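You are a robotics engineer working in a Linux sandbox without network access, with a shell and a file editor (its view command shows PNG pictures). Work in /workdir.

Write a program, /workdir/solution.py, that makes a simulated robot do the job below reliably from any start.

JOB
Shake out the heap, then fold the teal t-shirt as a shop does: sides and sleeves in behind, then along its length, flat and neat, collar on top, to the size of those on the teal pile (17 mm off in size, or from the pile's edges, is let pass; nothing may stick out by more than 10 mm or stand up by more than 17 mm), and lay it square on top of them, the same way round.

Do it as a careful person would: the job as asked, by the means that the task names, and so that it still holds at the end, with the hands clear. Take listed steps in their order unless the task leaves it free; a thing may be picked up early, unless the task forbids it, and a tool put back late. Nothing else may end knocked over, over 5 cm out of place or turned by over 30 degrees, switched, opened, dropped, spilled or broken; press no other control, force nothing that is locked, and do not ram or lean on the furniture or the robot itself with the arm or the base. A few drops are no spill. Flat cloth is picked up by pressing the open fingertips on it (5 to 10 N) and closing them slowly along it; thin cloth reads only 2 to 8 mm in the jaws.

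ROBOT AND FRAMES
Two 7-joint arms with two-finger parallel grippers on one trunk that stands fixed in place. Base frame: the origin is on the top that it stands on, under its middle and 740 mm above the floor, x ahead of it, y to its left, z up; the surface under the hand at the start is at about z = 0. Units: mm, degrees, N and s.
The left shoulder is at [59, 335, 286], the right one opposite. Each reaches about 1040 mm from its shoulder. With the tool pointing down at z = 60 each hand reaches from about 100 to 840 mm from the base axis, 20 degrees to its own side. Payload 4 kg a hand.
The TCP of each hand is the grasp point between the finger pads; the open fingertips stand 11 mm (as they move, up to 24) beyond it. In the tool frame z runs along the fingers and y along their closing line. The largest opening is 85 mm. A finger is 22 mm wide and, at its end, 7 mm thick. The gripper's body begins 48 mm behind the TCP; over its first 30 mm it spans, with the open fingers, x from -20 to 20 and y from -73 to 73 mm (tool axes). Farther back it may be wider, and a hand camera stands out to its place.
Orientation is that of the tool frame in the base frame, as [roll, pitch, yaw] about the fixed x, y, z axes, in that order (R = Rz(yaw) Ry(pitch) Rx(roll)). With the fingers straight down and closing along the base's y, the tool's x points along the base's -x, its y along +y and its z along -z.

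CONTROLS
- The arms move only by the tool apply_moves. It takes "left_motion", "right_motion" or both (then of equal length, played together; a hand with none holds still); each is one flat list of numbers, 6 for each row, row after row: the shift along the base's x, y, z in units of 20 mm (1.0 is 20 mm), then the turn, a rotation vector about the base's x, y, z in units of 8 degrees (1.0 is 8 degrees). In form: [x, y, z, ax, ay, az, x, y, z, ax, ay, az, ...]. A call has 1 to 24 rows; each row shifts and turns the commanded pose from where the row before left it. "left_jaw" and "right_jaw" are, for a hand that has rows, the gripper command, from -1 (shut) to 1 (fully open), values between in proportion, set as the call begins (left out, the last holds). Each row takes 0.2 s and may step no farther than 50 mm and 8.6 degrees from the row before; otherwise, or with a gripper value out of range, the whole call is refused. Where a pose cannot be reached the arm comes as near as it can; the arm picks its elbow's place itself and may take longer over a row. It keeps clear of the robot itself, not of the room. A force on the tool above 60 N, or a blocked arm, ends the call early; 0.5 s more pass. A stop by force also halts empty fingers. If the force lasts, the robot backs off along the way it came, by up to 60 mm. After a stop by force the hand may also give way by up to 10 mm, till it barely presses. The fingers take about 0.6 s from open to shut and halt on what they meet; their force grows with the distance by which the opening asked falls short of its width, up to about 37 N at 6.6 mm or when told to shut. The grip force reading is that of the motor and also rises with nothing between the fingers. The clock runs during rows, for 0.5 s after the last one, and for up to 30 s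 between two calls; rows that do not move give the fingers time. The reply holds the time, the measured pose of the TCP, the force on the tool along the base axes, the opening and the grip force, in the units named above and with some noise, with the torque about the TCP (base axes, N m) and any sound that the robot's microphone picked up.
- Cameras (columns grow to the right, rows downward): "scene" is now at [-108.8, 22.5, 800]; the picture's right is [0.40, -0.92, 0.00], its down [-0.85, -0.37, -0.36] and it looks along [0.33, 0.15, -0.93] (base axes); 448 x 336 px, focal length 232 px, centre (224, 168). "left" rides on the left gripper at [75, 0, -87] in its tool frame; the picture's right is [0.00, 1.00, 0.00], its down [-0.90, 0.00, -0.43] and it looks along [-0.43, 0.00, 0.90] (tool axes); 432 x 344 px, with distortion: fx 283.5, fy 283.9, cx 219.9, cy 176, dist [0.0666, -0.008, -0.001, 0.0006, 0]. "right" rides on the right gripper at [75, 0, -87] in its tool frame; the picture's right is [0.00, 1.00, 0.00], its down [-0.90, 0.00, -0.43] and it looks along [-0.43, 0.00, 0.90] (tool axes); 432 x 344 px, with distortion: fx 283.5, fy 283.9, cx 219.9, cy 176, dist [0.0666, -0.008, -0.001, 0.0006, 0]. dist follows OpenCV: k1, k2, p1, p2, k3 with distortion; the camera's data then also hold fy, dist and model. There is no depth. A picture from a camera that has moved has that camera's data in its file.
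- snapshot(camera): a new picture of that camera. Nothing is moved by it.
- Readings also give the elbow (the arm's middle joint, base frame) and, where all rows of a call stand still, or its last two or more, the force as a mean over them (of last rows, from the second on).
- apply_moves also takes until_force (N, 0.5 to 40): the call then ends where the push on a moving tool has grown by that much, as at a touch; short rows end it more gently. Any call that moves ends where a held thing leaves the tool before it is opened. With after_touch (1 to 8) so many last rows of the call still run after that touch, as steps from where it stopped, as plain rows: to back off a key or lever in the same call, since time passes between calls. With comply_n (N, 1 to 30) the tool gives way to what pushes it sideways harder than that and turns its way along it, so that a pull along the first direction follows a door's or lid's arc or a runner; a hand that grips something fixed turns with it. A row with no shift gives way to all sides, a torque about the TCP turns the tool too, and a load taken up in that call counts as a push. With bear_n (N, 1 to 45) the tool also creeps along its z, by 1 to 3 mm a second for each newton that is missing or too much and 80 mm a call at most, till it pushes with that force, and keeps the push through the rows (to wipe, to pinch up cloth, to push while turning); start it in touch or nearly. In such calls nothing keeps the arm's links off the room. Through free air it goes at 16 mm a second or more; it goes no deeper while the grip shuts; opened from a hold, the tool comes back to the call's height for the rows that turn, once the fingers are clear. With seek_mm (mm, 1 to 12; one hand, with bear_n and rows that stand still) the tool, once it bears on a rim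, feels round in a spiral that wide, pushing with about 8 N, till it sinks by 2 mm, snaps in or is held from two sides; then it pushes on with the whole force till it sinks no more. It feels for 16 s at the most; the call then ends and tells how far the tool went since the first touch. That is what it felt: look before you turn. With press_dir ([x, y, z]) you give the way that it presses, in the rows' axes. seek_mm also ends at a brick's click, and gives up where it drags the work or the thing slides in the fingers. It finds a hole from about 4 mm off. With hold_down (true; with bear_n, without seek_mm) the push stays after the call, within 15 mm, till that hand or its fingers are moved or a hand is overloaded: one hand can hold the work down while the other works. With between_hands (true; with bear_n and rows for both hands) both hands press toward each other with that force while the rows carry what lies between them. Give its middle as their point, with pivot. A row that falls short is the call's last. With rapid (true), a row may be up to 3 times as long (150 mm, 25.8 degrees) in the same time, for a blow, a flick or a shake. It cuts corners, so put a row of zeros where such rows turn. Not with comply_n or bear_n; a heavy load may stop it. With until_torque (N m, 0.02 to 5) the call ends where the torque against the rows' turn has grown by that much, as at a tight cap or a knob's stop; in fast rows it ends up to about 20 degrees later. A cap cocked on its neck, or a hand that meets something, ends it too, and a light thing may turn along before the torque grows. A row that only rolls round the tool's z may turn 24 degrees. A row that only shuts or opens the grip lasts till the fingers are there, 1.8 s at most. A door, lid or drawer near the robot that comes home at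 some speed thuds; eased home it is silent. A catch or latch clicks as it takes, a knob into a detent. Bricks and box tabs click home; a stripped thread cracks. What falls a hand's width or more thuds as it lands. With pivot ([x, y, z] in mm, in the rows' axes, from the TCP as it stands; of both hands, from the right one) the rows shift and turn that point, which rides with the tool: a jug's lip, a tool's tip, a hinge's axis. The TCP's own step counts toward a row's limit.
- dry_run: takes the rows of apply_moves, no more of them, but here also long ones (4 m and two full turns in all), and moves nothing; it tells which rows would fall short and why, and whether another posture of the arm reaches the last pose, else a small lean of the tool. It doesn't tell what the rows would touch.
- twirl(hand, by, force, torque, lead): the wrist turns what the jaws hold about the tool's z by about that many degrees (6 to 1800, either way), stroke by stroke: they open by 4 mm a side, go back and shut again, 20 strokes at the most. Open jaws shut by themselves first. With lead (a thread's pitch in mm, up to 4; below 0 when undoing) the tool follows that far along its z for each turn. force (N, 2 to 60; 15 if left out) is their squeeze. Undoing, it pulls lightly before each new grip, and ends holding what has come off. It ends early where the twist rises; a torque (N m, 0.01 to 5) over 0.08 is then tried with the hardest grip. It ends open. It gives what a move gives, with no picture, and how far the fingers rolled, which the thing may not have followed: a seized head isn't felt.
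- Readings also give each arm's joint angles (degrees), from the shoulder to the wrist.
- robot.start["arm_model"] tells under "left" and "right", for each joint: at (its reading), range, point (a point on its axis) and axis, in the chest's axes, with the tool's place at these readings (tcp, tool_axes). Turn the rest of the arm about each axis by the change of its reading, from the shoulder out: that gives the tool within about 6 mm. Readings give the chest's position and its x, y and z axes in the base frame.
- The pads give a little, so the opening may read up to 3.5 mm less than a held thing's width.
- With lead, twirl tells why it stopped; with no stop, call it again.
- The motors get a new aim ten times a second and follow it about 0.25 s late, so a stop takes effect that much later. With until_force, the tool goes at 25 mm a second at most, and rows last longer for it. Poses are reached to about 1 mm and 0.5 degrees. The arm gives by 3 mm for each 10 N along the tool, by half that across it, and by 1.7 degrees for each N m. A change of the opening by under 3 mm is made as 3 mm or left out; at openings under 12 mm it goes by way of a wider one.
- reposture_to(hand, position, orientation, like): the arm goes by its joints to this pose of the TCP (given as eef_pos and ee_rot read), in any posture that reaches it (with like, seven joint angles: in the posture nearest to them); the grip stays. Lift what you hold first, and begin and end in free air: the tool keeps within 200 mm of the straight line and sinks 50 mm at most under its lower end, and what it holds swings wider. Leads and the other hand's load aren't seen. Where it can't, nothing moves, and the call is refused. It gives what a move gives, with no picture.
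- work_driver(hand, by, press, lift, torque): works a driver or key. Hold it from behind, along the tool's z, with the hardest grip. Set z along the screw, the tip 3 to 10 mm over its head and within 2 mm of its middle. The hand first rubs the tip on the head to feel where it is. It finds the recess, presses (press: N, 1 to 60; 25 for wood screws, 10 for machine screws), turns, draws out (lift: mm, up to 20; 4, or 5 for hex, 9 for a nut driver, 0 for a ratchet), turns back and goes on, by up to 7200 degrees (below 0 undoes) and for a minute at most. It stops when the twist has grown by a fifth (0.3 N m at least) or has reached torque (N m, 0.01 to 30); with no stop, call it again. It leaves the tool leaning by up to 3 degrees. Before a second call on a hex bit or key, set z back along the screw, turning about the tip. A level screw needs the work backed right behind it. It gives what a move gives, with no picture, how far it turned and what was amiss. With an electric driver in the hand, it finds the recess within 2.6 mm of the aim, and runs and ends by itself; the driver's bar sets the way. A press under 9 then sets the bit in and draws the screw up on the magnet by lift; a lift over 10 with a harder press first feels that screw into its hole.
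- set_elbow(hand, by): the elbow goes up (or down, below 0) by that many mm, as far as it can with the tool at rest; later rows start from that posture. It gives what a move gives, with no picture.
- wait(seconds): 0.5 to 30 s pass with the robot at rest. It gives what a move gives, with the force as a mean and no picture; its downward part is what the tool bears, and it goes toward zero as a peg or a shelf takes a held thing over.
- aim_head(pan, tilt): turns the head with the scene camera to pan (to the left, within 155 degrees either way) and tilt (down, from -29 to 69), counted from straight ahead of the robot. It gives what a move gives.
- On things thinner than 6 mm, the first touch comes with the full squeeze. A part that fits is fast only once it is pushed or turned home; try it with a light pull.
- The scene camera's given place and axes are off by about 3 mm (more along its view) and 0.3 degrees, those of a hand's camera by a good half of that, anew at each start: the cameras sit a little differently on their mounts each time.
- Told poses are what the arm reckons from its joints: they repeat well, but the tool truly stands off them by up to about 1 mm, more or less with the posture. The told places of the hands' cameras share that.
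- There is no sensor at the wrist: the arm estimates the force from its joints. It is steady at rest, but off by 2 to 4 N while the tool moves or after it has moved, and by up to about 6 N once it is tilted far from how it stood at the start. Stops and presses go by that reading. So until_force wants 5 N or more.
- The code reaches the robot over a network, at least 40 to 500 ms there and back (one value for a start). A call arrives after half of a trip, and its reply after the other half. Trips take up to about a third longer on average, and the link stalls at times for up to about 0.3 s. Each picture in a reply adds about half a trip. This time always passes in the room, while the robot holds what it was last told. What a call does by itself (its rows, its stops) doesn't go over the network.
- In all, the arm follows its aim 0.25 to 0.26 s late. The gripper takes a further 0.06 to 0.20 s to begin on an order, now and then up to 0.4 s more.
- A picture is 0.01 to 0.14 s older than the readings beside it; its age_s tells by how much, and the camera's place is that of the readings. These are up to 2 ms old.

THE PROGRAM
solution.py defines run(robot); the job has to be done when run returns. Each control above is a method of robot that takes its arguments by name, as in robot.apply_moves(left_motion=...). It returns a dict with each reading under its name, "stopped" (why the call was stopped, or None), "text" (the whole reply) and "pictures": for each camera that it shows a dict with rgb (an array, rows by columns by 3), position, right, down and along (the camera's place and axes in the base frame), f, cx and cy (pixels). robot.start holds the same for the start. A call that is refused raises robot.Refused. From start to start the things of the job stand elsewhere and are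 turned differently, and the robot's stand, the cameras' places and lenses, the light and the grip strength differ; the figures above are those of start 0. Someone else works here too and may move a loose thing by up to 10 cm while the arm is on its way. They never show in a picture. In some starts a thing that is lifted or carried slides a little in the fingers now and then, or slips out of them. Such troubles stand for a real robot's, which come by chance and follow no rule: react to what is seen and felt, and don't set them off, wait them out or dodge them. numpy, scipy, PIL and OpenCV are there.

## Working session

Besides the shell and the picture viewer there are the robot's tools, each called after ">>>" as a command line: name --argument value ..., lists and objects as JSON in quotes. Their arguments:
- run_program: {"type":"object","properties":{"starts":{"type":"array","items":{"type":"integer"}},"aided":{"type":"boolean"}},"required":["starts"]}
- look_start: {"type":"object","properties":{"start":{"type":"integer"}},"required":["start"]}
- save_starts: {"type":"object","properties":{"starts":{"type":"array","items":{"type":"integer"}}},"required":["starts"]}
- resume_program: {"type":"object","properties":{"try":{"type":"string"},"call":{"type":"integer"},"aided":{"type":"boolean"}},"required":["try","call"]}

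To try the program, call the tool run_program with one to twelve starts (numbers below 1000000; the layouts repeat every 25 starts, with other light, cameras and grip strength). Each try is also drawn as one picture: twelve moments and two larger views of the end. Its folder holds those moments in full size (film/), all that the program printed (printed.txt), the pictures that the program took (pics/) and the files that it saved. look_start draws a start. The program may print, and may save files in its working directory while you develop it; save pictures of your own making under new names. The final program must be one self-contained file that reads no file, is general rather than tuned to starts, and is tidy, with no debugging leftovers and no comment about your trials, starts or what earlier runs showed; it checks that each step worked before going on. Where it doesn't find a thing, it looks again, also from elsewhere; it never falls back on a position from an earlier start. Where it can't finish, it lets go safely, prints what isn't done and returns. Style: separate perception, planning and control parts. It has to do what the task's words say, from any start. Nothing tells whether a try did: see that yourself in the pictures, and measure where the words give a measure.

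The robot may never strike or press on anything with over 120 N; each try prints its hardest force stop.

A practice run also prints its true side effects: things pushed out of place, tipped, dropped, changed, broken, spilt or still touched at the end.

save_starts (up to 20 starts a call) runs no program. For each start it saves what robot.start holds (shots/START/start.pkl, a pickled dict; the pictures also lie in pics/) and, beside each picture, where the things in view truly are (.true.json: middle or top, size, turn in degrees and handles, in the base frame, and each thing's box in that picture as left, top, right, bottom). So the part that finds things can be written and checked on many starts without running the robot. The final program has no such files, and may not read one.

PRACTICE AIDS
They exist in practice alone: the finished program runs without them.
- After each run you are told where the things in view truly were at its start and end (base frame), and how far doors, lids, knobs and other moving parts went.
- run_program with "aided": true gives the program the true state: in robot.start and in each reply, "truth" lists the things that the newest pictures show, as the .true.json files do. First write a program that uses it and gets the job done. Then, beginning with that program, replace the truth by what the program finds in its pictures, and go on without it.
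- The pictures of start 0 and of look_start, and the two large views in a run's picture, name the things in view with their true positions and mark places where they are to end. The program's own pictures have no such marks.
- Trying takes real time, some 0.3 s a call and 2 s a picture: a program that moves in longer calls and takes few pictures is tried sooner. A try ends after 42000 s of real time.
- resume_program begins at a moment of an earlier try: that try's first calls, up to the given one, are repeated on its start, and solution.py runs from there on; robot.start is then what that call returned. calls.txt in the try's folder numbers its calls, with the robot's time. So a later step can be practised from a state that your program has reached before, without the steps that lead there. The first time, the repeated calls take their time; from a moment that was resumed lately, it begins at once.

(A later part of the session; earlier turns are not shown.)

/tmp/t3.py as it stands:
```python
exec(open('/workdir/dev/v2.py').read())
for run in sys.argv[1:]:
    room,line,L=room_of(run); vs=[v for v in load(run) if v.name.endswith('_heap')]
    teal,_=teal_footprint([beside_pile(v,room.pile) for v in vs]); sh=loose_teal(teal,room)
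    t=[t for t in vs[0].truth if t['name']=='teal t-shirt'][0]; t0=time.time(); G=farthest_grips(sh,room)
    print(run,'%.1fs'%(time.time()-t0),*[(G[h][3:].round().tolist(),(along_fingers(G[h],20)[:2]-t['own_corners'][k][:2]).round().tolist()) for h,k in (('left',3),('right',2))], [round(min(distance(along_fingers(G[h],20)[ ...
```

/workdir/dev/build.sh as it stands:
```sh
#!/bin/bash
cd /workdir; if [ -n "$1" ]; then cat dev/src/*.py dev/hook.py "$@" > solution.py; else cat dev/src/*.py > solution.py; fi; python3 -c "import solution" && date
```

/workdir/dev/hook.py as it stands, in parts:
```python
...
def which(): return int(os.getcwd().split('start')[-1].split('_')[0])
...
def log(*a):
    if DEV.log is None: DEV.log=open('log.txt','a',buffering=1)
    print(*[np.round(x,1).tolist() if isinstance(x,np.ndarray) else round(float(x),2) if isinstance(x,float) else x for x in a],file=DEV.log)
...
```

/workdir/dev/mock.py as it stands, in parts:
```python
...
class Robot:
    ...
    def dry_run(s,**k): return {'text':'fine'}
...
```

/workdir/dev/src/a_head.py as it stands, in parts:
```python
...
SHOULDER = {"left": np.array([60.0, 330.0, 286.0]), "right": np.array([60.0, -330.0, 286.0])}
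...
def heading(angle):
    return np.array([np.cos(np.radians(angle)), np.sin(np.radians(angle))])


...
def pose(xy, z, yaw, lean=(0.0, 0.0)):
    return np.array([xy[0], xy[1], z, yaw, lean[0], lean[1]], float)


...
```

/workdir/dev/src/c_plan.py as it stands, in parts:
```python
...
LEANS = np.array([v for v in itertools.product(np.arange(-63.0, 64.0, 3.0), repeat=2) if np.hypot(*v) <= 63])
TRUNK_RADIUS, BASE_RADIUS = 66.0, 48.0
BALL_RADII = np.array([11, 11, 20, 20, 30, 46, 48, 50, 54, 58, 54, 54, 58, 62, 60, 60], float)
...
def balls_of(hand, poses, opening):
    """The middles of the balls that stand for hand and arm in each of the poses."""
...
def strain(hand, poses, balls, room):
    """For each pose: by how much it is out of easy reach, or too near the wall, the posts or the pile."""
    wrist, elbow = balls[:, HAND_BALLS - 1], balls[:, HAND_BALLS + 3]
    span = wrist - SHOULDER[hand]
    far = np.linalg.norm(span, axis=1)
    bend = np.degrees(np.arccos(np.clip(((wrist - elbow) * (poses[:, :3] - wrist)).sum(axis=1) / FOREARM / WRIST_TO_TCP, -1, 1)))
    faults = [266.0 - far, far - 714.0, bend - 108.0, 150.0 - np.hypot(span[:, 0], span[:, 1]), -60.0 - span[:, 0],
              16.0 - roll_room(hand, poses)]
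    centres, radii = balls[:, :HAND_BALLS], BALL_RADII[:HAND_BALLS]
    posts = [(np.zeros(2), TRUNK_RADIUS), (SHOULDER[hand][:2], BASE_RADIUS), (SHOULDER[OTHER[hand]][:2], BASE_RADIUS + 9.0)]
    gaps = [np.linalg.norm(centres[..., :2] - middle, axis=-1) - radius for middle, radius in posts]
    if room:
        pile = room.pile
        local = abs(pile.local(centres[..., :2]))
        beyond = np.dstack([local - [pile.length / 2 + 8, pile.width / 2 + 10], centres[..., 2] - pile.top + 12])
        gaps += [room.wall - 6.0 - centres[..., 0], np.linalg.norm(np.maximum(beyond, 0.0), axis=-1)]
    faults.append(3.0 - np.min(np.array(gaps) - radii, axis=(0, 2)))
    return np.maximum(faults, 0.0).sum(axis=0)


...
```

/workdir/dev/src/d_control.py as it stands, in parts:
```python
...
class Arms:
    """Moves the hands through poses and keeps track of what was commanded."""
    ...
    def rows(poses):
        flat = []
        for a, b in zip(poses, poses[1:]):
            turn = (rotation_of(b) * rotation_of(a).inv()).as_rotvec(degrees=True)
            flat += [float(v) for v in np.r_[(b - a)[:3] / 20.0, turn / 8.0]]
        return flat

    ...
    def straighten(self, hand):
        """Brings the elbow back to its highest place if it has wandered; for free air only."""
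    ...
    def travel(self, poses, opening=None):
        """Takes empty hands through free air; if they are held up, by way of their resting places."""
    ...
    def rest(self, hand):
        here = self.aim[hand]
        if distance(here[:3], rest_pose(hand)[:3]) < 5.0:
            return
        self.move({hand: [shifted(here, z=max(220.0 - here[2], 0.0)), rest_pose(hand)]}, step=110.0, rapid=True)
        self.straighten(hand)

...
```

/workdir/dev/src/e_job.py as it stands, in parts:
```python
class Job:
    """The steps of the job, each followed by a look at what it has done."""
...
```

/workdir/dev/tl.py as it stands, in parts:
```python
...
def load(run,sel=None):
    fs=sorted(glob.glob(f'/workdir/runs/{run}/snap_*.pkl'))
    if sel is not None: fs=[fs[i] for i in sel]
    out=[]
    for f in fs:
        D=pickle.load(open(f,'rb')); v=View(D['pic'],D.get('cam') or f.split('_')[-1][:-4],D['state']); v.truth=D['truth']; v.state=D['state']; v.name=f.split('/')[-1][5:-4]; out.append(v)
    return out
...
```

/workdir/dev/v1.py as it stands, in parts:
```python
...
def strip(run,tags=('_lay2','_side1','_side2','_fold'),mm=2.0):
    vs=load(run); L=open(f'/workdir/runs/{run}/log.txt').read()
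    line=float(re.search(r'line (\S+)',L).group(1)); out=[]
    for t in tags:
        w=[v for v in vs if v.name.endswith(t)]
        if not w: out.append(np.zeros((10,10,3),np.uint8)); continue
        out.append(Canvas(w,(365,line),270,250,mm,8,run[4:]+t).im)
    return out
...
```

```bash
cd /workdir; python3 - <<'E'
import glob,re
for f in sorted(glob.glob('runs/016_start*/log.txt')):
    for blk in open(f).read().split('PILE ')[1:]:
        L=blk.split('\n'); tr=[l for l in L if '!' in l or 'FAIL' in l]
        plan=[l for l in L if 'plan' in l]; st=plan[0].split('strain')[1] if plan else ''
        if tr or st.strip()!='[0.0, 0.0]':
            print(L[0],plan[0][7:] if plan else '',[l for l in L if 'laid' in l])
            for l in tr[:3]: print('     ',re.sub(r' F\[.*?\]| w[\d.]+| r=\d+| t=[\d.]+|hand out of reach, approached as far as the arm can: ','',l)[:220])
        else: print(L[0],'ok',end='; ')
E
```

```text
(175, 170, 32) ok; (300, 170, 32) ok; (300, 350, 32) ok; (125, 530, -25) ok; (230, 530, 5) ok; (125, 615, 5) ok; (230, 615, 5) ok; (230, 170, -25) ok; (300, 260, -25) ok; (230, 440, -25) [183.5, 543.1, 106.0, 245.0, 0.0, -15.0] [131.0, 415.2, 106.0, -115.0, -12.0, 15.0] strain [0.0, 0.0] []
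      [19] L[184, 543, 106] q[-48, 23, 24, 22] | R[136, 413, 114] q[76, 62, -5, -9]   ! ["right row 10 (row 10: the arm would meet the robot's body; short by 9.0 mm and 1.0 degrees)"]
        FAIL out of reach
      [20] L[304, 542, 226] q[-32, 16, 22, -3] | R[241, 411, 217] q[70, 71, -5, -8]   ! ['right row 4 (row 4: joint 4 at its end (1 is at the shoulder); short by 22.0 mm and 0.0 degrees)']
(125, 530, 5) [35.2, 592.4, 106.0, 275.0, 0.0, 0.0] [55.9, 455.6, 106.0, -85.0, -36.0, 21.0] strain [0.0, 0.0] []
      [28] L[36, 591, 106] q[-64, 17, 37, 24] | R[69, 457, 119] q[74, 69, -8, 28]   ! ["right row 11 (row 11: the arm would meet the robot's body; short by 18.0 mm and 5.0 degrees)"]
        FAIL out of reach
      [29] L[125, 592, 196] q[-38, 3, 39, -14] | R[143, 455, 194] q[70, 77, -7, 21]   ! ['right row 3 (row 3: joint 4 at its end (1 is at the shoulder); short by 22.0 mm and 0.0 degrees)']
(230, 530, 32) ok; (125, 615, 32) ok; (230, 615, 32) ok; (125, 170, 32) [29.6, 183.4, 106.0, 296.1, -54.0, 6.0] [89.9, 68.0, 106.0, -58.0, -12.0, 18.0] strain [0.0, 0.0] []
      [5] L[145, 267, 236] q[20, -24, 14, -110] | R[212, 148, 235] q[53, 27, -21, 49]   ! ["left row 9 (row 9: the arm would meet the robot's body; short by 4.0 mm and 3.0 degrees)"]
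      [6] L[145, 268, 236] q[19, -24, 14, -110] | R[209, 146, 232] q[51, 27, -21, 50]   ! ["left row 1 (row 1: the arm would meet the robot's body; short by 6.0 mm and 5.0 degrees)"]
      [7] L[145, 268, 236] q[19, -24, 14, -110] | R[209, 146, 232] q[51, 27, -22, 50]   ! ['stops so far: 1', "stopped in row 1 (left hand): the arm was blocked (arm near the robot's body); the commanded pose is now the measur
(300, 170, -25) [255.9, 271.4, 106.0, 245.0, -9.0, -9.0] [196.8, 146.0, 106.0, -115.0, 3.0, 12.0] strain [0.0, 0.0] ['  laid [1, 2]']
      [13] L[255, -106, 317] q[-77, -43, -96, -119] | R[255, -243, 314] q[8, -15, 11, 97]   ! ['stops so far: 1']
      [14] L[255, -106, 317] q[-77, -43, -96, -119] | R[255, -243, 315] q[-5, -14, 1, 102] reposture_to   ! ['stops so far: 1']
      [15] L[474, 168, 303] q[-129, -34, -110, -48] | R[416, 43, 302] q[26, 21, -24, 14]   ! ['stops so far: 1']
(300, 350, -25) [255.1, 451.4, 106.0, 245.0, -6.0, -9.0] [196.0, 326.0, 106.0, -115.0, 6.0, 12.0] strain [0.0, 0.0] ['  laid [1, 1]']
      [20] L[254, 73, 316] q[-63, -33, -75, -98] | R[255, -63, 316] q[13, -6, -22, 63]   ! ['stops so far: 1']
      [21] L[255, 73, 315] q[50, 2, -1, -142] | R[255, -62, 316] q[13, -6, -22, 63] reposture_to   ! ['stops so far: 1']
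      [22] L[255, 73, 315] q[50, 2, -1, -142] | R[255, -63, 315] q[36, -6, -1, 59] reposture_to   ! ['stops so far: 1']
(300, 440, 5) [210.2, 504.9, 106.0, 275.0, 0.0, -9.0] [221.7, 366.8, 106.0, -85.0, 0.0, 15.0] strain [0.0, 0.0] ['  laid [1, 1]']
      [28] L[255, 162, 316] q[53, -6, 11, -132] | R[255, 26, 315] q[45, 2, -5, 45]   ! ['stops so far: 1']
      [29] L[452, 522, 303] q[0, 19, 38, -56] | R[459, 384, 303] q[61, 52, 6, 38]   ! ['stops so far: 1']
      [30] L[212, 505, 106] q[-25, 18, 38, -11] | R[222, 366, 106] q[77, 55, 5, 25]   ! ['stops so far: 1']
(175, 530, 32) [65.8, 546.5, 106.0, 302.0, 3.0, -6.0] [139.1, 428.8, 106.0, -58.0, -9.0, 15.0] strain [0.0, 0.0] ['  laid [1, 2]']
      [34] L[255, 177, 315] q[47, -8, 8, -130] | R[255, 43, 315] q[47, 4, -6, 43]   ! ['stops so far: 1']
      [35] L[271, 673, 304] q[-22, 15, 47, -50] | R[339, 548, 303] q[74, 58, 7, 51]   ! ['stops so far: 1']
      [36] L[65, 547, 107] q[-61, 16, 38, -5] | R[140, 429, 108] q[79, 65, 0, 46]   ! ['stops so far: 1']
(300, 530, 32) [190.8, 546.5, 106.0, 302.0, 3.0, -6.0] [262.4, 428.0, 106.0, -58.0, -3.0, 18.0] strain [0.0, 0.0] ['  laid [1, 2]']
      [41] L[256, 177, 314] q[28, -7, -7, -125] | R[254, 43, 315] q[49, 4, -3, 43]   ! ['stops so far: 1']
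      [42] L[435, 613, 302] q[-22, 23, 23, -75] | R[496, 490, 304] q[61, 58, 2, 67]   ! ['stops so far: 1']
      [43] L[192, 546, 106] q[-51, 16, 16, -38] | R[261, 427, 106] q[72, 66, 3, 54]   ! ['stops so far: 1']
(175, 615, 32) [66.7, 629.9, 106.0, 302.0, 0.0, 0.0] [139.0, 509.9, 106.0, -58.0, -9.0, 30.0] strain [0.0, 0.0] ['  laid [1, 2]']
      [47] L[256, 177, 315] q[17, -7, -17, -123] | R[253, 42, 316] q[50, 3, -2, 43]   ! ['stops so far: 1']
      [48] L[256, 178, 315] q[33, -7, -3, -126] | R[253, 42, 316] q[50, 3, -2, 43] reposture_to   ! ['stops so far: 1']
      [49] L[332, 661, 303] q[-25, 18, 34, -60] | R[398, 535, 304] q[67, 58, 3, 65]   ! ['stops so far: 1']
(300, 615, 32) [191.7, 629.9, 106.0, 302.0, 0.0, 0.0] [258.4, 510.0, 106.0, -58.0, 12.0, 30.0] strain [0.0, 0.0] ['  laid [1, 3]']
      [54] L[254, 178, 315] q[32, -7, -5, -126] | R[254, 41, 316] q[52, 3, -1, 43]   ! ['stops so far: 1']
      [55] L[460, 656, 303] q[-24, 29, 26, -72] | R[521, 532, 306] q[63, 67, 11, 64]   ! ['stops so far: 1']
      [56] L[192, 629, 107] q[-45, 22, 27, -37] | R[256, 509, 108] q[83, 68, 17, 46]   ! ['stops so far: 1']
(230, 170, 32) ok; (300, 260, 32) ok; (300, 440, -25) ok; (175, 530, 5) ok; (300, 530, 5) ok; (175, 615, 5) ok; (300, 615, 5) ok; (175, 170, 5) ok; (300, 170, 5) ok; (300, 350, 5) ok; (300, 440, 32) ok; (230, 530, -25) ok; (125, 615, -25) ok; (230, 615, -25) ok; (230, 170, 5) ok; (300, 260, 5) ok; (230, 440, 32) ok; (175, 530, -25) ok; (300, 530, -25) ok; (175, 615, -25) ok; (300, 615, -25) ok; 
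```

```bash
cd /workdir; cat > dev/e14.py <<'E'
def main(robot):
    job=Job(robot); arms=job.arms; out=[]
    hand='right' if which()==3 else 'left'; C=SHOULDER['left'][:2]
    if hand=='right':
        arms.travel({'left':pose((250,720),300,270.)},0.); arms.straighten('left')
        arms.travel({'right':pose((300,400),200,-90.,(0,20))},0.); arms.straighten('right')
        cases=[(az,106.,yaw,np.array([lx,ly],float)) for az in (10,35,60,85) for yaw in (-60.,-90.,-120.) for lx in (0,-15,-30,-45) for ly in (0,15,30)]
    else:
        arms.rest('right'); arms.travel({'left':pose((380,330),200,225.,(-20,0))},46.); arms.straighten('left')
        cases=[(az,z,yaw+az,-l*heading(az)) for az in (-70,-35,0,35) for z in (24.,106.) for yaw in (190.,235.,280.) for l in (25,35,45,55)]
    for az,z,yaw,lean in cases:
        way=[arms.aim[hand]]+[pose(C+r*heading(az),z,yaw,lean) for r in (210,170,150,140,130,120,110,100,90,80)]
        try: t=robot.dry_run(**{hand+'_motion':Arms.rows(way)})['text']
        except robot.Refused as e: t='REFUSED '+str(e)
        out.append((hand,az,z,yaw,lean,t))
    pickle.dump(out,open('map.pkl','wb')); print('done')
E
dev/build.sh dev/e14.py
```

```text
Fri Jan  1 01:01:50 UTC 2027
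```

>>> run_program --starts '[3,14]' --aided true

```text
start 3: the program ran to its end; ended at 64 s after 148 calls; force stops 0; side effects: none; picture: runs/017_start3/film.png
truly, at the start (base frame, mm): teal t-shirt middle [235.0, 314.0, 32.0], its own corners (two of the hem, then the upper outer ends) [[156.0, 309.0, 1.0], [228.0, 318.0, 1.0], [285.0, 216.0, 1.0], [179.0, 391.0, 1.0]], the middle of its top edge [319.0, 292.0, 5.0], 20% lying open; folded teal t-shirt middle [267.0, 587.0, 52.0], turned -86.0 degrees; folded teal t-shirt middle [280.0, 590.0, 31.0], turned -84.0 degrees; folded teal t-shirt middle [273.0, 593.0, 10.0], turned -87.0 degrees; yellow duster middle [440.0, -170.0, 20.0], its own corners [[502.0, -162.0, 1.0], [578.0, -225.0, 17.0], [341.0, -275.0, 2.0], [389.0, -79.0, 1.0]], 27% lying open
truly, at the end (base frame, mm): teal t-shirt middle [235.0, 314.0, 32.0], its own corners (two of the hem, then the upper outer ends) [[156.0, 309.0, 1.0], [228.0, 318.0, 1.0], [285.0, 216.0, 1.0], [179.0, 391.0, 1.0]], the middle of its top edge [319.0, 292.0, 5.0], 20% lying open; folded teal t-shirt middle [267.0, 587.0, 52.0], turned -86.0 degrees; folded teal t-shirt middle [280.0, 590.0, 31.0], turned -84.0 degrees; folded teal t-shirt middle [273.0, 593.0, 10.0], turned -87.0 degrees
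done

start 14: the program ran to its end; ended at 17 s after 100 calls; force stops 0; side effects: none; picture: runs/017_start14/film.png
truly, at the start (base frame, mm): teal t-shirt middle [254.0, 244.0, 32.0], its own corners (two of the hem, then the upper outer ends) [[179.0, 272.0, 1.0], [249.0, 250.0, 1.0], [259.0, 134.0, 1.0], [235.0, 337.0, 1.0]], the middle of its top edge [321.0, 189.0, 5.0], 21% lying open; folded teal t-shirt middle [229.0, 592.0, 52.0], turned -59.0 degrees; folded teal t-shirt middle [238.0, 591.0, 31.0], turned -58.0 degrees; yellow duster middle [440.0, -170.0, 20.0], its own corners [[502.0, -162.0, 1.0], [578.0, -225.0, 17.0], [341.0, -274.0, 2.0], [389.0, -79.0, 1.0]], 27% lying open; folded teal t-shirt middle [231.0, 592.0, 10.0], turned -61.0 degrees
truly, at the end (base frame, mm): teal t-shirt middle [254.0, 244.0, 32.0], its own corners (two of the hem, then the upper outer ends) [[179.0, 272.0, 1.0], [249.0, 250.0, 1.0], [259.0, 134.0, 1.0], [235.0, 337.0, 1.0]], the middle of its top edge [321.0, 189.0, 5.0], 21% lying open; folded teal t-shirt middle [229.0, 592.0, 52.0], turned -59.0 degrees; folded teal t-shirt middle [238.0, 591.0, 31.0], turned -58.0 degrees; leaflet middle [538.0, -570.0, 133.0], turned -90.0 degrees; wooden caddy middle [228.0, -625.0, 35.0], turned -90.0 degrees; sanding block middle [107.0, -425.0, 18.0], turned -90.0 degrees
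done
```

```bash
cd /workdir; cat > /tmp/t5.py <<'E'
exec(open('/workdir/dev/tl.py').read())
import re
RS=(210,170,150,140,130,120,110,100,90,80)
for st in (3,14):
    M=pickle.load(open(f'runs/017_start{st}/map.pkl','rb')); print(M[5][-1][:600])
    row=[]
    for hand,az,z,yaw,lean,t in M:
        m=re.search(r'row (\d+): ([^;]*); short by ([\d.]+)',t)
        if m: k=int(m.group(1))-1; r=RS[k]+float(m.group(3)); why='B' if 'body' in m.group(2) else 'A' if 'other' in m.group(2) else 'j'+(re.findall(r'joint (\d)',m.group(2))+['?'])[0]
        else: r,why=80,'-'
        rr=np.arange(220,60,-2.); P=np.array([pose(SHOULDER['left'][:2]+x*heading(az),z,yaw,lean) for x in rr]); s=strain(hand,P,balls_of(hand,P,0. if hand=='right' else 46.),None)
        mine=rr[np.argmax(s>0.5)] if (s>0.5).any() else 60
        row.append('%3d%-2s/%3d'%(r,why,mine))
        if len(row)==12: print(hand[0],az,z,yaw if hand=='right' else '',' '.join(row)); row=[]
E
python3 /tmp/t5.py
```

```text
right hand would fall short: row 10 (row 10: the arm would meet the other arm; short by 12.0 mm and 0.0 degrees; no clear posture reaches the last pose from here; it does with the tool turned by [-6.0, 11.0, 8.0] degrees about the base axes)
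r 10 106.0 -60.0 120B /220 132A /108 135A /124 246j4/220  97A / 86  92A / 96 258j4/220  80- /220  80- / 74 268j4/220 225j4/220  80- / 76
r 10 106.0 -90.0 122B /220 122B /106 122A /102 249j4/220 104B / 90 104B / 90 268j4/220  80- /220  80- / 76 279j4/220 233j4/220  80- / 76
r 10 106.0 -120.0 106A /220 116B /106 120B /100 251j4/220  99B / 86 101B / 86 276j4/220  80- /220  80- / 74 287j4/220 254j4/220  80- / 76
r 35 106.0 -60.0 291j4/220 130A /220 145A /130 294j4/220 231j4/220 122B /100 299j4/220 259j4/220 102B /220 300j4/220 272j4/220 217j4/220
r 35 106.0 -90.0 289j4/220 125A /220 135B /130 298j4/220 242j4/220 121B /100 303j4/220 272j4/220 102B /220 308j4/220 288j4/220 221j4/220
r 35 106.0 -120.0 286j4/220 122A /220 121A /130 300j4/220 250j4/220 102B / 98 308j4/220 284j4/220  87B /220 313j4/220 300j4/220 240j4/220
r 60 106.0 -60.0 356j4/220 296j4/220 189A /220 358j4/220 308j4/220 136B /220 360j4/220 320j4/220 126B /220 362j4/220 329j4/220 254j4/220
r 60 106.0 -90.0 353j4/220 296j4/220 189A /220 360j4/220 319j4/220 120B /220 367j4/220 335j4/220 114B /220 372j4/220 350j4/220 277j4/220
r 60 106.0 -120.0 350j4/220 294j4/220 189A /220 363j4/220 328j4/220 136B /220 372j4/220 351j4/220 114B /220 378j4/220 365j4/220 324j4/220
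r 85 106.0 -60.0 414j4/220 345j4/220 316A /220 416j4/220 350j4/220 183A /220 419j4/220 361j4/220 219j4/220 419j4/220 370j4/220 257j4/220
r 85 106.0 -90.0 412j4/220 345j4/220 311A /220 419j4/220 361j4/220 182A /220 429j4/220 384j4/220 222j4/220 435j4/220 401j4/220 291j4/220
r 85 106.0 -120.0 407j4/220 344A /220 307A /220 425j4/220 373j4/220 182A /220 436j4/220 406j4/220 234j4/220 442j4/220 425j4/220 359j4/220
left hand would fall short: row 10 (row 10: the arm would meet the robot's body; short by 7.0 mm and 0.0 degrees; no clear posture reaches the last pose from here)
l -70 24.0  107j4/132  80- / 86  80- / 68  80- / 68 108j4/132  87B / 86  89B / 80  89B / 80 109j4/132  91B / 86  90B / 84  89B / 84
l -70 106.0   80- /114  80- / 76  80- / 68  80- / 68  90j4/114  91B / 82  90B / 80  89B / 80  92j4/114  91B / 86  90B / 84  89B / 84
l -35 24.0  108j4/132  80- / 86  80- / 68  80- / 68 109j4/132  90B / 86  91B / 80  91B / 80 109j4/132  94B / 86  92B / 84  91B / 84
l -35 106.0   80- /114  80- / 76  80- / 68  80- / 68  94B /114  94B / 82  94B / 80  91B / 80  96B /114  95B / 86  94B / 84  91B / 84
l 0 24.0  109j4/132  80- / 86  80- / 68  80- / 68 109j4/132  93B / 86  94B / 80  94B / 80 109j4/132  96B / 86  95B / 84  95B / 84
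l 0 106.0   80- /114  80- / 76  80- / 68  80- / 68  96B /114  96B / 82  96B / 80  94B / 80  99B /114  97B / 86  96B / 84  95B / 84
l 35 24.0  109j4/132  80- / 86  80- / 68  80- / 68 109j4/132  92B / 86  95B / 80  95B / 80 102j4/132  97B / 86  96B / 84  95B / 84
l 35 106.0   80- /114  80- / 76  80- / 68  80- / 68  96B /114  97B / 82  96B / 80  95B / 80 100B /114  99B / 86  97B / 84  95B / 84
```

```bash
cd /workdir; sed -i 's/TRUNK_RADIUS, BASE_RADIUS = 66.0, 48.0/TRUNK_RADIUS, BASE_RADIUS = 66.0, 61.0/; s/BASE_RADIUS + 9.0)/BASE_RADIUS + 13.0)/; s/faults = \[266.0 - far/faults = [255.0 - far/' dev/src/c_plan.py; python3 /tmp/t3.py 013_start4 014_start4 014_start12 014_start6; dev/build.sh dev/e13.py; for s in 3 8 1 14 9 6; do python3 dev/mock.py 013_start$s 2>/dev/null | grep plan | grep -v "strain \[0.0, 0.0\]"; done;  dev/build.sh dev/e0.py; python3 dev/mock.py 014_start7 | tail -22
```

```text
013_start4 0.0s ([179.0, -42.0, 1.0], [-7.0, -9.0]) ([-144.0, -0.0, -0.0], [0.0, 14.0]) [12, 14]
014_start4 0.1s ([176.0, -42.0, 3.0], [-6.0, -6.0]) ([-143.0, 2.0, 2.0], [4.0, 17.0]) [8, 18]
014_start12 0.0s ([90.0, -0.0, 15.0], [2.0, 4.0]) ([-161.0, -6.0, -2.0], [-2.0, 15.0]) [5, 15]
014_start6 0.0s ([195.0, -29.0, -8.0], [-10.0, -9.0]) ([-129.0, -0.0, -0.0], [-4.0, 16.0]) [14, 17]
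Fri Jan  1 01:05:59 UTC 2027
  plan [78.5, 713.9, 106.0, 245.0, 0.0, 0.0] [31.0, 583.2, 106.0, -115.0, -36.0, 48.0] strain [0.0, 2.0]
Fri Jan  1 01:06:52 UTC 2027
MOVED
SETBACK in pinch : the shirt has been moved
strip [400.1, -170.3] 178.07 232.1 93.33
pinched [388.0, -113.3, 24.2, 268.1, -0.2, -6.0] [384.1, -229.8, 23.2, -271.9, 0.0, 0.0] [5.0, 5.0]
folded [286.7, -166.5] 178.2 191.0 230.5 20.0
check the length is off 9.0
check a part sticks out 1.76
onpile [236.4, 167.0] -11.3 182.0 220.5 51.93
pile2 [236.4, 167.0] -11.3 182.0 220.5 51.93
folded [286.5, -166.5] 178.2 191.0 230.0 20.0
laying [-83.0, 68.5] [-87.0, -63.0] [174.9, 252.9, 103.9, 258.7, -24.0, -9.0] [138.0, 120.5, 103.9, -101.3, 3.0, 6.0]
MOVED
SETBACK in pinch : the shirt has been moved
folded [284.9, -166.0] 178.2 190.0 234.0 20.0
laying [-80.0, 68.0] [-87.0, -62.5] [177.0, 250.2, 103.9, 258.7, -21.0, -3.0] [138.1, 119.4, 103.9, -101.3, 3.0, 12.0]
pinched [383.0, -100.2, 21.2, 268.2, -0.1, -3.0] [385.7, -236.7, 23.0, -91.8, 0.6, 18.0] [5.0, 5.0]
felt 30.0
check it hangs over 20.51
SETBACK in check : it hangs over by 21 mm
SETBACK in finish : it hangs over by 21 mm
LETGO
```

>>> run_program --starts '[25,26,28,29,30,31,32,33,35,37,38,39]' --aided true

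```text
start 25: the program ran to its end; ended at 416 s after 195 calls; force stops 0; side effects: none; picture: runs/018_start25/film.png
truly, at the start (base frame, mm): teal t-shirt middle [160.0, 76.0, 32.0], its own corners (two of the hem, then the upper outer ends) [[89.0, 40.0, 1.0], [152.0, 76.0, 1.0], [245.0, 5.0, 1.0], [79.0, 124.0, 1.0]], the middle of its top edge [246.0, 88.0, 5.0], 21% lying open; folded teal t-shirt middle [261.0, 286.0, 52.0], turned -73.0 degrees; folded teal t-shirt middle [273.0, 288.0, 31.0], turned -72.0 degrees; folded teal t-shirt middle [265.0, 293.0, 10.0], turned -75.0 degrees; yellow duster middle [440.0, -420.0, 20.0], its own corners [[502.0, -412.0, 1.0], [578.0, -475.0, 17.0], [341.0, -525.0, 2.0], [389.0, -329.0, 1.0]], 27% lying open
truly, at the end (base frame, mm): teal t-shirt middle [250.0, 282.0, 71.0], its own corners (two of the hem, then the upper outer ends) [[243.0, 399.0, 40.0], [309.0, 244.0, 70.0], [300.0, 261.0, 70.0], [271.0, 315.0, 70.0]], the middle of its top edge [376.0, 327.0, 46.0], 34% lying open; yellow duster middle [440.0, -420.0, 20.0], its own corners [[502.0, -412.0, 1.0], [578.0, -475.0, 17.0], [341.0, -525.0, 2.0], [391.0, -331.0, 1.0]], 26% lying open; folded teal t-shirt middle [265.0, 293.0, 10.0], turned -75.0 degrees
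Done: the shirt lies folded on the pile.

start 26: the program ran to its end; ended at 460 s after 188 calls; force stops 0; side effects: none; picture: runs/018_start26/film.png
truly, at the start (base frame, mm): teal t-shirt middle [221.0, 181.0, 32.0], its own corners (two of the hem, then the upper outer ends) [[142.0, 186.0, 1.0], [215.0, 185.0, 1.0], [258.0, 77.0, 1.0], [176.0, 264.0, 1.0]], the middle of its top edge [302.0, 148.0, 5.0], 21% lying open; folded teal t-shirt middle [231.0, 576.0, 52.0], turned -97.0 degrees; folded teal t-shirt middle [240.0, 569.0, 31.0], turned -95.0 degrees; folded teal t-shirt middle [235.0, 573.0, 10.0], turned -98.0 degrees; yellow duster middle [440.0, -220.0, 20.0], its own corners [[502.0, -212.0, 1.0], [578.0, -275.0, 17.0], [341.0, -324.0, 2.0], [389.0, -129.0, 1.0]], 27% lying open
truly, at the end (base frame, mm): teal t-shirt middle [214.0, 580.0, 74.0], its own corners (two of the hem, then the upper outer ends) [[304.0, 618.0, 67.0], [274.0, 540.0, 68.0], [247.0, 515.0, 77.0], [227.0, 587.0, 68.0]], the middle of its top edge [342.0, 578.0, 64.0], 29% lying open; folded teal t-shirt middle [231.0, 576.0, 52.0], turned -97.0 degrees; folded teal t-shirt middle [240.0, 569.0, 31.0], turned -95.0 degrees; leaflet middle [538.0, -620.0, 133.0], turned -90.0 degrees; wooden caddy middle [228.0, -675.0, 35.0], turned -90.0 degrees; sanding block middle [107.0, -475.0, 18.0], turned -90.0 degrees
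Done: the shirt lies folded on the pile.

start 28: the program ran to its end; ended at 409 s after 186 calls; force stops 0; side effects: none; picture: runs/018_start28/film.png
truly, at the start (base frame, mm): teal t-shirt middle [235.0, 314.0, 32.0], its own corners (two of the hem, then the upper outer ends) [[156.0, 309.0, 1.0], [228.0, 318.0, 1.0], [285.0, 216.0, 1.0], [179.0, 391.0, 1.0]], the middle of its top edge [319.0, 292.0, 5.0], 20% lying open; folded teal t-shirt middle [267.0, 587.0, 52.0], turned -86.0 degrees; folded teal t-shirt middle [279.0, 590.0, 31.0], turned -84.0 degrees; folded teal t-shirt middle [273.0, 593.0, 10.0], turned -87.0 degrees; yellow duster middle [440.0, -170.0, 20.0], its own corners [[502.0, -162.0, 1.0], [578.0, -225.0, 17.0], [341.0, -274.0, 2.0], [389.0, -79.0, 1.0]], 27% lying open
truly, at the end (base frame, mm): teal t-shirt middle [254.0, 593.0, 74.0], its own corners (two of the hem, then the upper outer ends) [[327.0, 660.0, 67.0], [323.0, 566.0, 66.0], [293.0, 559.0, 82.0], [273.0, 625.0, 73.0]], the middle of its top edge [384.0, 611.0, 62.0], 30% lying open; folded teal t-shirt middle [267.0, 587.0, 52.0], turned -86.0 degrees; leaflet middle [538.0, -570.0, 133.0], turned -90.0 degrees; folded teal t-shirt middle [279.0, 590.0, 31.0], turned -84.0 degrees; wooden caddy middle [228.0, -625.0, 35.0], turned -90.0 degrees; sanding block middle [107.0, -425.0, 18.0], turned -90.0 degrees
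Done: the shirt lies folded on the pile.

start 29: the program ran to its end; ended at 471 s after 203 calls; force stops 0; side effects: none; picture: runs/018_start29/film.png
truly, at the start (base frame, mm): teal t-shirt middle [151.0, 168.0, 32.0], its own corners (two of the hem, then the upper outer ends) [[74.0, 147.0, 1.0], [144.0, 170.0, 1.0], [219.0, 81.0, 1.0], [82.0, 232.0, 1.0]], the middle of its top edge [238.0, 162.0, 5.0], 21% lying open; folded teal t-shirt middle [293.0, 353.0, 52.0], turned -99.0 degrees; folded teal t-shirt middle [303.0, 344.0, 31.0], turned -98.0 degrees; folded teal t-shirt middle [297.0, 349.0, 10.0], turned -101.0 degrees
truly, at the end (base frame, mm): teal t-shirt middle [279.0, 355.0, 74.0], its own corners (two of the hem, then the upper outer ends) [[384.0, 361.0, 69.0], [357.0, 285.0, 69.0], [298.0, 274.0, 72.0], [273.0, 394.0, 71.0]], the middle of its top edge [398.0, 356.0, 64.0], 28% lying open; folded teal t-shirt middle [293.0, 353.0, 52.0], turned -99.0 degrees; folded teal t-shirt middle [303.0, 344.0, 31.0], turned -98.0 degrees; leaflet middle [537.0, -720.0, 133.0], turned -90.0 degrees; folded teal t-shirt middle [297.0, 349.0, 10.0], turned -101.0 degrees; yellow duster middle [440.0, -320.0, 20.0], its own corners [[502.0, -312.0, 1.0], [578.0, -375.0, 17.0], [341.0, -425.0, 2.0], [390.0, -230.0, 1.0]], 27% lying open; sanding block middle [107.0, -575.0, 18.0], turned -90.0 degrees
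Done: the shirt lies folded on the pile.

start 30: the program ran to its end; ended at 473 s after 200 calls; force stops 0; side effects: none; picture: runs/018_start30/film.png
truly, at the start (base frame, mm): teal t-shirt middle [219.0, 62.0, 32.0], its own corners (two of the hem, then the upper outer ends) [[140.0, 71.0, 1.0], [213.0, 66.0, 1.0], [250.0, -44.0, 1.0], [178.0, 147.0, 1.0]], the middle of its top edge [297.0, 24.0, 5.0], 21% lying open; folded teal t-shirt middle [255.0, 320.0, 52.0], turned -85.0 degrees; folded teal t-shirt middle [268.0, 323.0, 31.0], turned -84.0 degrees; folded teal t-shirt middle [261.0, 326.0, 10.0], turned -87.0 degrees; yellow duster middle [440.0, -420.0, 20.0], its own corners [[502.0, -412.0, 1.0], [578.0, -475.0, 17.0], [341.0, -525.0, 2.0], [389.0, -329.0, 1.0]], 27% lying open
truly, at the end (base frame, mm): teal t-shirt middle [236.0, 319.0, 73.0], its own corners (two of the hem, then the upper outer ends) [[273.0, 357.0, 66.0], [304.0, 284.0, 67.0], [274.0, 295.0, 72.0], [261.0, 349.0, 73.0]], the middle of its top edge [374.0, 326.0, 62.0], 31% lying open; yellow duster middle [440.0, -420.0, 20.0], its own corners [[502.0, -412.0, 1.0], [578.0, -475.0, 17.0], [341.0, -525.0, 2.0], [389.0, -329.0, 1.0]], 27% lying open; folded teal t-shirt middle [268.0, 323.0, 31.0], turned -84.0 degrees; folded teal t-shirt middle [261.0, 326.0, 10.0], turned -87.0 degrees
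Done: the shirt lies folded on the pile.

start 31: the program ran to its end; ended at 444 s after 196 calls; force stops 0; side effects: none; picture: runs/018_start31/film.png
truly, at the start (base frame, mm): teal t-shirt middle [243.0, 221.0, 32.0], its own corners (two of the hem, then the upper outer ends) [[169.0, 193.0, 1.0], [236.0, 222.0, 1.0], [319.0, 141.0, 1.0], [168.0, 278.0, 1.0]], the middle of its top edge [330.0, 223.0, 5.0], 21% lying open; yellow duster middle [440.0, -220.0, 20.0], its own corners [[502.0, -212.0, 1.0], [578.0, -275.0, 17.0], [341.0, -325.0, 2.0], [389.0, -129.0, 1.0]], 27% lying open; folded teal t-shirt middle [135.0, 564.0, 52.0], turned -75.0 degrees; folded teal t-shirt middle [147.0, 567.0, 31.0], turned -73.0 degrees; folded teal t-shirt middle [140.0, 572.0, 10.0], turned -76.0 degrees
truly, at the end (base frame, mm): teal t-shirt middle [113.0, 562.0, 73.0], its own corners (two of the hem, then the upper outer ends) [[168.0, 629.0, 68.0], [196.0, 518.0, 66.0], [155.0, 515.0, 78.0], [139.0, 579.0, 68.0]], the middle of its top edge [243.0, 597.0, 64.0], 31% lying open; leaflet middle [537.0, -620.0, 133.0], turned -90.0 degrees; folded teal t-shirt middle [135.0, 564.0, 52.0], turned -75.0 degrees; folded teal t-shirt middle [147.0, 567.0, 31.0], turned -73.0 degrees; wooden caddy middle [228.0, -675.0, 35.0], turned -90.0 degrees; folded teal t-shirt middle [140.0, 572.0, 10.0], turned -76.0 degrees; sanding block middle [107.0, -475.0, 18.0], turned -90.0 degrees
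Done: the shirt lies folded on the pile.

start 32: the program ran to its end; ended at 449 s after 201 calls; force stops 0; side effects: none; picture: runs/018_start32/film.png
truly, at the start (base frame, mm): teal t-shirt middle [219.0, -14.0, 32.0], its own corners (two of the hem, then the upper outer ends) [[148.0, -50.0, 1.0], [211.0, -14.0, 1.0], [304.0, -85.0, 1.0], [138.0, 34.0, 1.0]], the middle of its top edge [305.0, -2.0, 5.0], 20% lying open; yellow duster middle [440.0, -520.0, 20.0], its own corners [[502.0, -512.0, 1.0], [578.0, -575.0, 17.0], [341.0, -624.0, 2.0], [389.0, -429.0, 1.0]], 27% lying open; folded teal t-shirt middle [237.0, 169.0, 52.0], turned -101.0 degrees; folded teal t-shirt middle [246.0, 158.0, 31.0], turned -100.0 degrees; leaflet middle [538.0, -920.0, 133.0], turned -90.0 degrees; folded teal t-shirt middle [241.0, 166.0, 10.0], turned -103.0 degrees
truly, at the end (base frame, mm): teal t-shirt middle [219.0, 181.0, 74.0], its own corners (two of the hem, then the upper outer ends) [[273.0, 210.0, 67.0], [287.0, 100.0, 67.0], [255.0, 155.0, 68.0], [237.0, 242.0, 78.0]], the middle of its top edge [354.0, 179.0, 59.0], 32% lying open; yellow duster middle [440.0, -520.0, 20.0], its own corners [[502.0, -512.0, 1.0], [578.0, -575.0, 17.0], [341.0, -624.0, 2.0], [389.0, -429.0, 1.0]], 27% lying open
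Done: the shirt lies folded on the pile.

start 33: the program ran to its end; ended at 412 s after 193 calls; force stops 0; side effects: none; picture: runs/018_start33/film.png
truly, at the start (base frame, mm): teal t-shirt middle [228.0, 207.0, 32.0], its own corners (two of the hem, then the upper outer ends) [[148.0, 207.0, 1.0], [221.0, 211.0, 1.0], [272.0, 106.0, 1.0], [177.0, 287.0, 1.0]], the middle of its top edge [310.0, 180.0, 5.0], 21% lying open; folded teal t-shirt middle [249.0, 518.0, 52.0], turned -103.0 degrees; folded teal t-shirt middle [258.0, 507.0, 31.0], turned -101.0 degrees; yellow duster middle [440.0, -220.0, 20.0], its own corners [[502.0, -212.0, 1.0], [578.0, -275.0, 17.0], [341.0, -325.0, 2.0], [389.0, -129.0, 1.0]], 27% lying open
truly, at the end (base frame, mm): teal t-shirt middle [231.0, 516.0, 75.0], its own corners (two of the hem, then the upper outer ends) [[294.0, 524.0, 67.0], [262.0, 461.0, 68.0], [282.0, 461.0, 63.0], [246.0, 537.0, 80.0]], the middle of its top edge [367.0, 490.0, 59.0], 30% lying open; folded teal t-shirt middle [258.0, 507.0, 31.0], turned -101.0 degrees; leaflet middle [537.0, -620.0, 133.0], turned -90.0 degrees; wooden caddy middle [228.0, -675.0, 35.0], turned -90.0 degrees; sanding block middle [107.0, -475.0, 18.0], turned -90.0 degrees
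Done: the shirt lies folded on the pile.

start 35: the program ran to its end; ended at 426 s after 196 calls; force stops 0; side effects: none; picture: runs/018_start35/film.png
truly, at the start (base frame, mm): teal t-shirt middle [221.0, 47.0, 32.0], its own corners (two of the hem, then the upper outer ends) [[144.0, 27.0, 1.0], [214.0, 49.0, 1.0], [288.0, -41.0, 1.0], [153.0, 112.0, 1.0]], the middle of its top edge [308.0, 40.0, 5.0], 21% lying open; folded teal t-shirt middle [294.0, 278.0, 52.0], turned -114.0 degrees; folded teal t-shirt middle [301.0, 274.0, 31.0], turned -113.0 degrees; folded teal t-shirt middle [297.0, 283.0, 10.0], turned -116.0 degrees; yellow duster middle [440.0, -420.0, 20.0], its own corners [[502.0, -412.0, 1.0], [578.0, -475.0, 17.0], [341.0, -525.0, 2.0], [389.0, -329.0, 1.0]], 27% lying open
truly, at the end (base frame, mm): teal t-shirt middle [284.0, 281.0, 74.0], its own corners (two of the hem, then the upper outer ends) [[353.0, 304.0, 67.0], [317.0, 213.0, 69.0], [306.0, 209.0, 76.0], [324.0, 282.0, 67.0]], the middle of its top edge [404.0, 227.0, 52.0], 31% lying open; yellow duster middle [440.0, -420.0, 20.0], its own corners [[502.0, -412.0, 1.0], [578.0, -475.0, 17.0], [341.0, -525.0, 2.0], [389.0, -329.0, 1.0]], 27% lying open; folded teal t-shirt middle [294.0, 279.0, 52.0], turned -114.0 degrees; folded teal t-shirt middle [301.0, 274.0, 31.0], turned -113.0 degrees; folded teal t-shirt middle [297.0, 284.0, 10.0], turned -115.0 degrees
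Done: the shirt lies folded on the pile.

start 37: the program ran to its end; ended at 523 s after 233 calls; force stops 0; side effects: none; picture: runs/018_start37/film.png
truly, at the start (base frame, mm): teal t-shirt middle [154.0, 80.0, 32.0], its own corners (two of the hem, then the upper outer ends) [[74.0, 81.0, 1.0], [147.0, 84.0, 1.0], [196.0, -22.0, 1.0], [105.0, 161.0, 1.0]], the middle of its top edge [236.0, 51.0, 5.0], 21% lying open; folded teal t-shirt middle [291.0, 313.0, 52.0], turned -103.0 degrees; folded teal t-shirt middle [300.0, 302.0, 31.0], turned -102.0 degrees; folded teal t-shirt middle [295.0, 311.0, 10.0], turned -104.0 degrees; yellow duster middle [440.0, -420.0, 20.0], its own corners [[502.0, -412.0, 1.0], [578.0, -475.0, 17.0], [341.0, -525.0, 2.0], [389.0, -329.0, 1.0]], 27% lying open
truly, at the end (base frame, mm): teal t-shirt middle [370.0, -2.0, 5.0], its own corners (two of the hem, then the upper outer ends) [[546.0, -181.0, 2.0], [330.0, -218.0, 2.0], [175.0, 23.0, 1.0], [568.0, 151.0, 15.0]], the middle of its top edge [329.0, 180.0, 2.0], 88% lying open; folded teal t-shirt middle [291.0, 313.0, 52.0], turned -103.0 degrees; folded teal t-shirt middle [300.0, 302.0, 31.0], turned -102.0 degrees; folded teal t-shirt middle [295.0, 311.0, 10.0], turned -104.0 degrees
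Beginning again: the shirt does not come to lie flat.
  return _methods._mean(a, axis=axis, dtype=dtype,
  ret = ret.dtype.type(ret / rcount)
failed e 497, in edge
    stations = np.arange(first, last, 5.0)
ValueError: arange: cannot compute length

start 38: the program ran to its end; ended at 428 s after 200 calls; force stops 0; side effects: none; picture: runs/018_start38/film.png
truly, at the start (base frame, mm): teal t-shirt middle [246.0, 279.0, 32.0], its own corners (two of the hem, then the upper outer ends) [[170.0, 302.0, 1.0], [241.0, 284.0, 1.0], [258.0, 169.0, 1.0], [222.0, 370.0, 1.0]], the middle of its top edge [317.0, 227.0, 5.0], 21% lying open; yellow duster middle [440.0, -220.0, 20.0], its own corners [[502.0, -212.0, 1.0], [578.0, -275.0, 17.0], [341.0, -325.0, 2.0], [389.0, -129.0, 1.0]], 27% lying open; folded teal t-shirt middle [125.0, 548.0, 52.0], turned -71.0 degrees
truly, at the end (base frame, mm): teal t-shirt middle [94.0, 539.0, 74.0], its own corners (two of the hem, then the upper outer ends) [[157.0, 593.0, 67.0], [141.0, 509.0, 66.0], [146.0, 504.0, 72.0], [123.0, 574.0, 76.0]], the middle of its top edge [228.0, 568.0, 64.0], 30% lying open; leaflet middle [537.0, -620.0, 133.0], turned -90.0 degrees; folded teal t-shirt middle [125.0, 548.0, 52.0], turned -71.0 degrees; folded teal t-shirt middle [135.0, 549.0, 31.0], turned -70.0 degrees; wooden caddy middle [228.0, -675.0, 35.0], turned -90.0 degrees; folded teal t-shirt middle [128.0, 554.0, 10.0], turned -73.0 degrees; sanding block middle [107.0, -475.0, 18.0], turned -90.0 degrees
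Not done: the shirt does not lie square on the pile (it hangs over by 37 mm).

start 39: the program ran to its end; ended at 451 s after 195 calls; force stops 0; side effects: none; picture: runs/018_start39/film.png
truly, at the start (base frame, mm): teal t-shirt middle [254.0, 244.0, 32.0], its own corners (two of the hem, then the upper outer ends) [[179.0, 272.0, 1.0], [249.0, 250.0, 1.0], [259.0, 134.0, 1.0], [235.0, 337.0, 1.0]], the middle of its top edge [321.0, 189.0, 5.0], 21% lying open; yellow duster middle [440.0, -170.0, 20.0], its own corners [[502.0, -162.0, 1.0], [578.0, -225.0, 17.0], [341.0, -275.0, 2.0], [389.0, -79.0, 1.0]], 27% lying open; folded teal t-shirt middle [230.0, 592.0, 52.0], turned -59.0 degrees; folded teal t-shirt middle [239.0, 591.0, 31.0], turned -58.0 degrees; folded teal t-shirt middle [231.0, 592.0, 10.0], turned -61.0 degrees
truly, at the end (base frame, mm): teal t-shirt middle [221.0, 587.0, 75.0], its own corners (two of the hem, then the upper outer ends) [[251.0, 644.0, 67.0], [269.0, 597.0, 67.0], [269.0, 561.0, 83.0], [241.0, 631.0, 69.0]], the middle of its top edge [333.0, 664.0, 61.0], 30% lying open; folded teal t-shirt middle [230.0, 592.0, 52.0], turned -59.0 degrees; leaflet middle [537.0, -570.0, 133.0], turned -90.0 degrees; folded teal t-shirt middle [239.0, 591.0, 31.0], turned -58.0 degrees; folded teal t-shirt middle [231.0, 592.0, 10.0], turned -61.0 degrees; wooden caddy middle [228.0, -625.0, 35.0], turned -90.0 degrees; sanding block middle [107.0, -425.0, 18.0], turned -90.0 degrees
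Not done: the shirt does not lie square on the pile (it hangs over by 22 mm).
```

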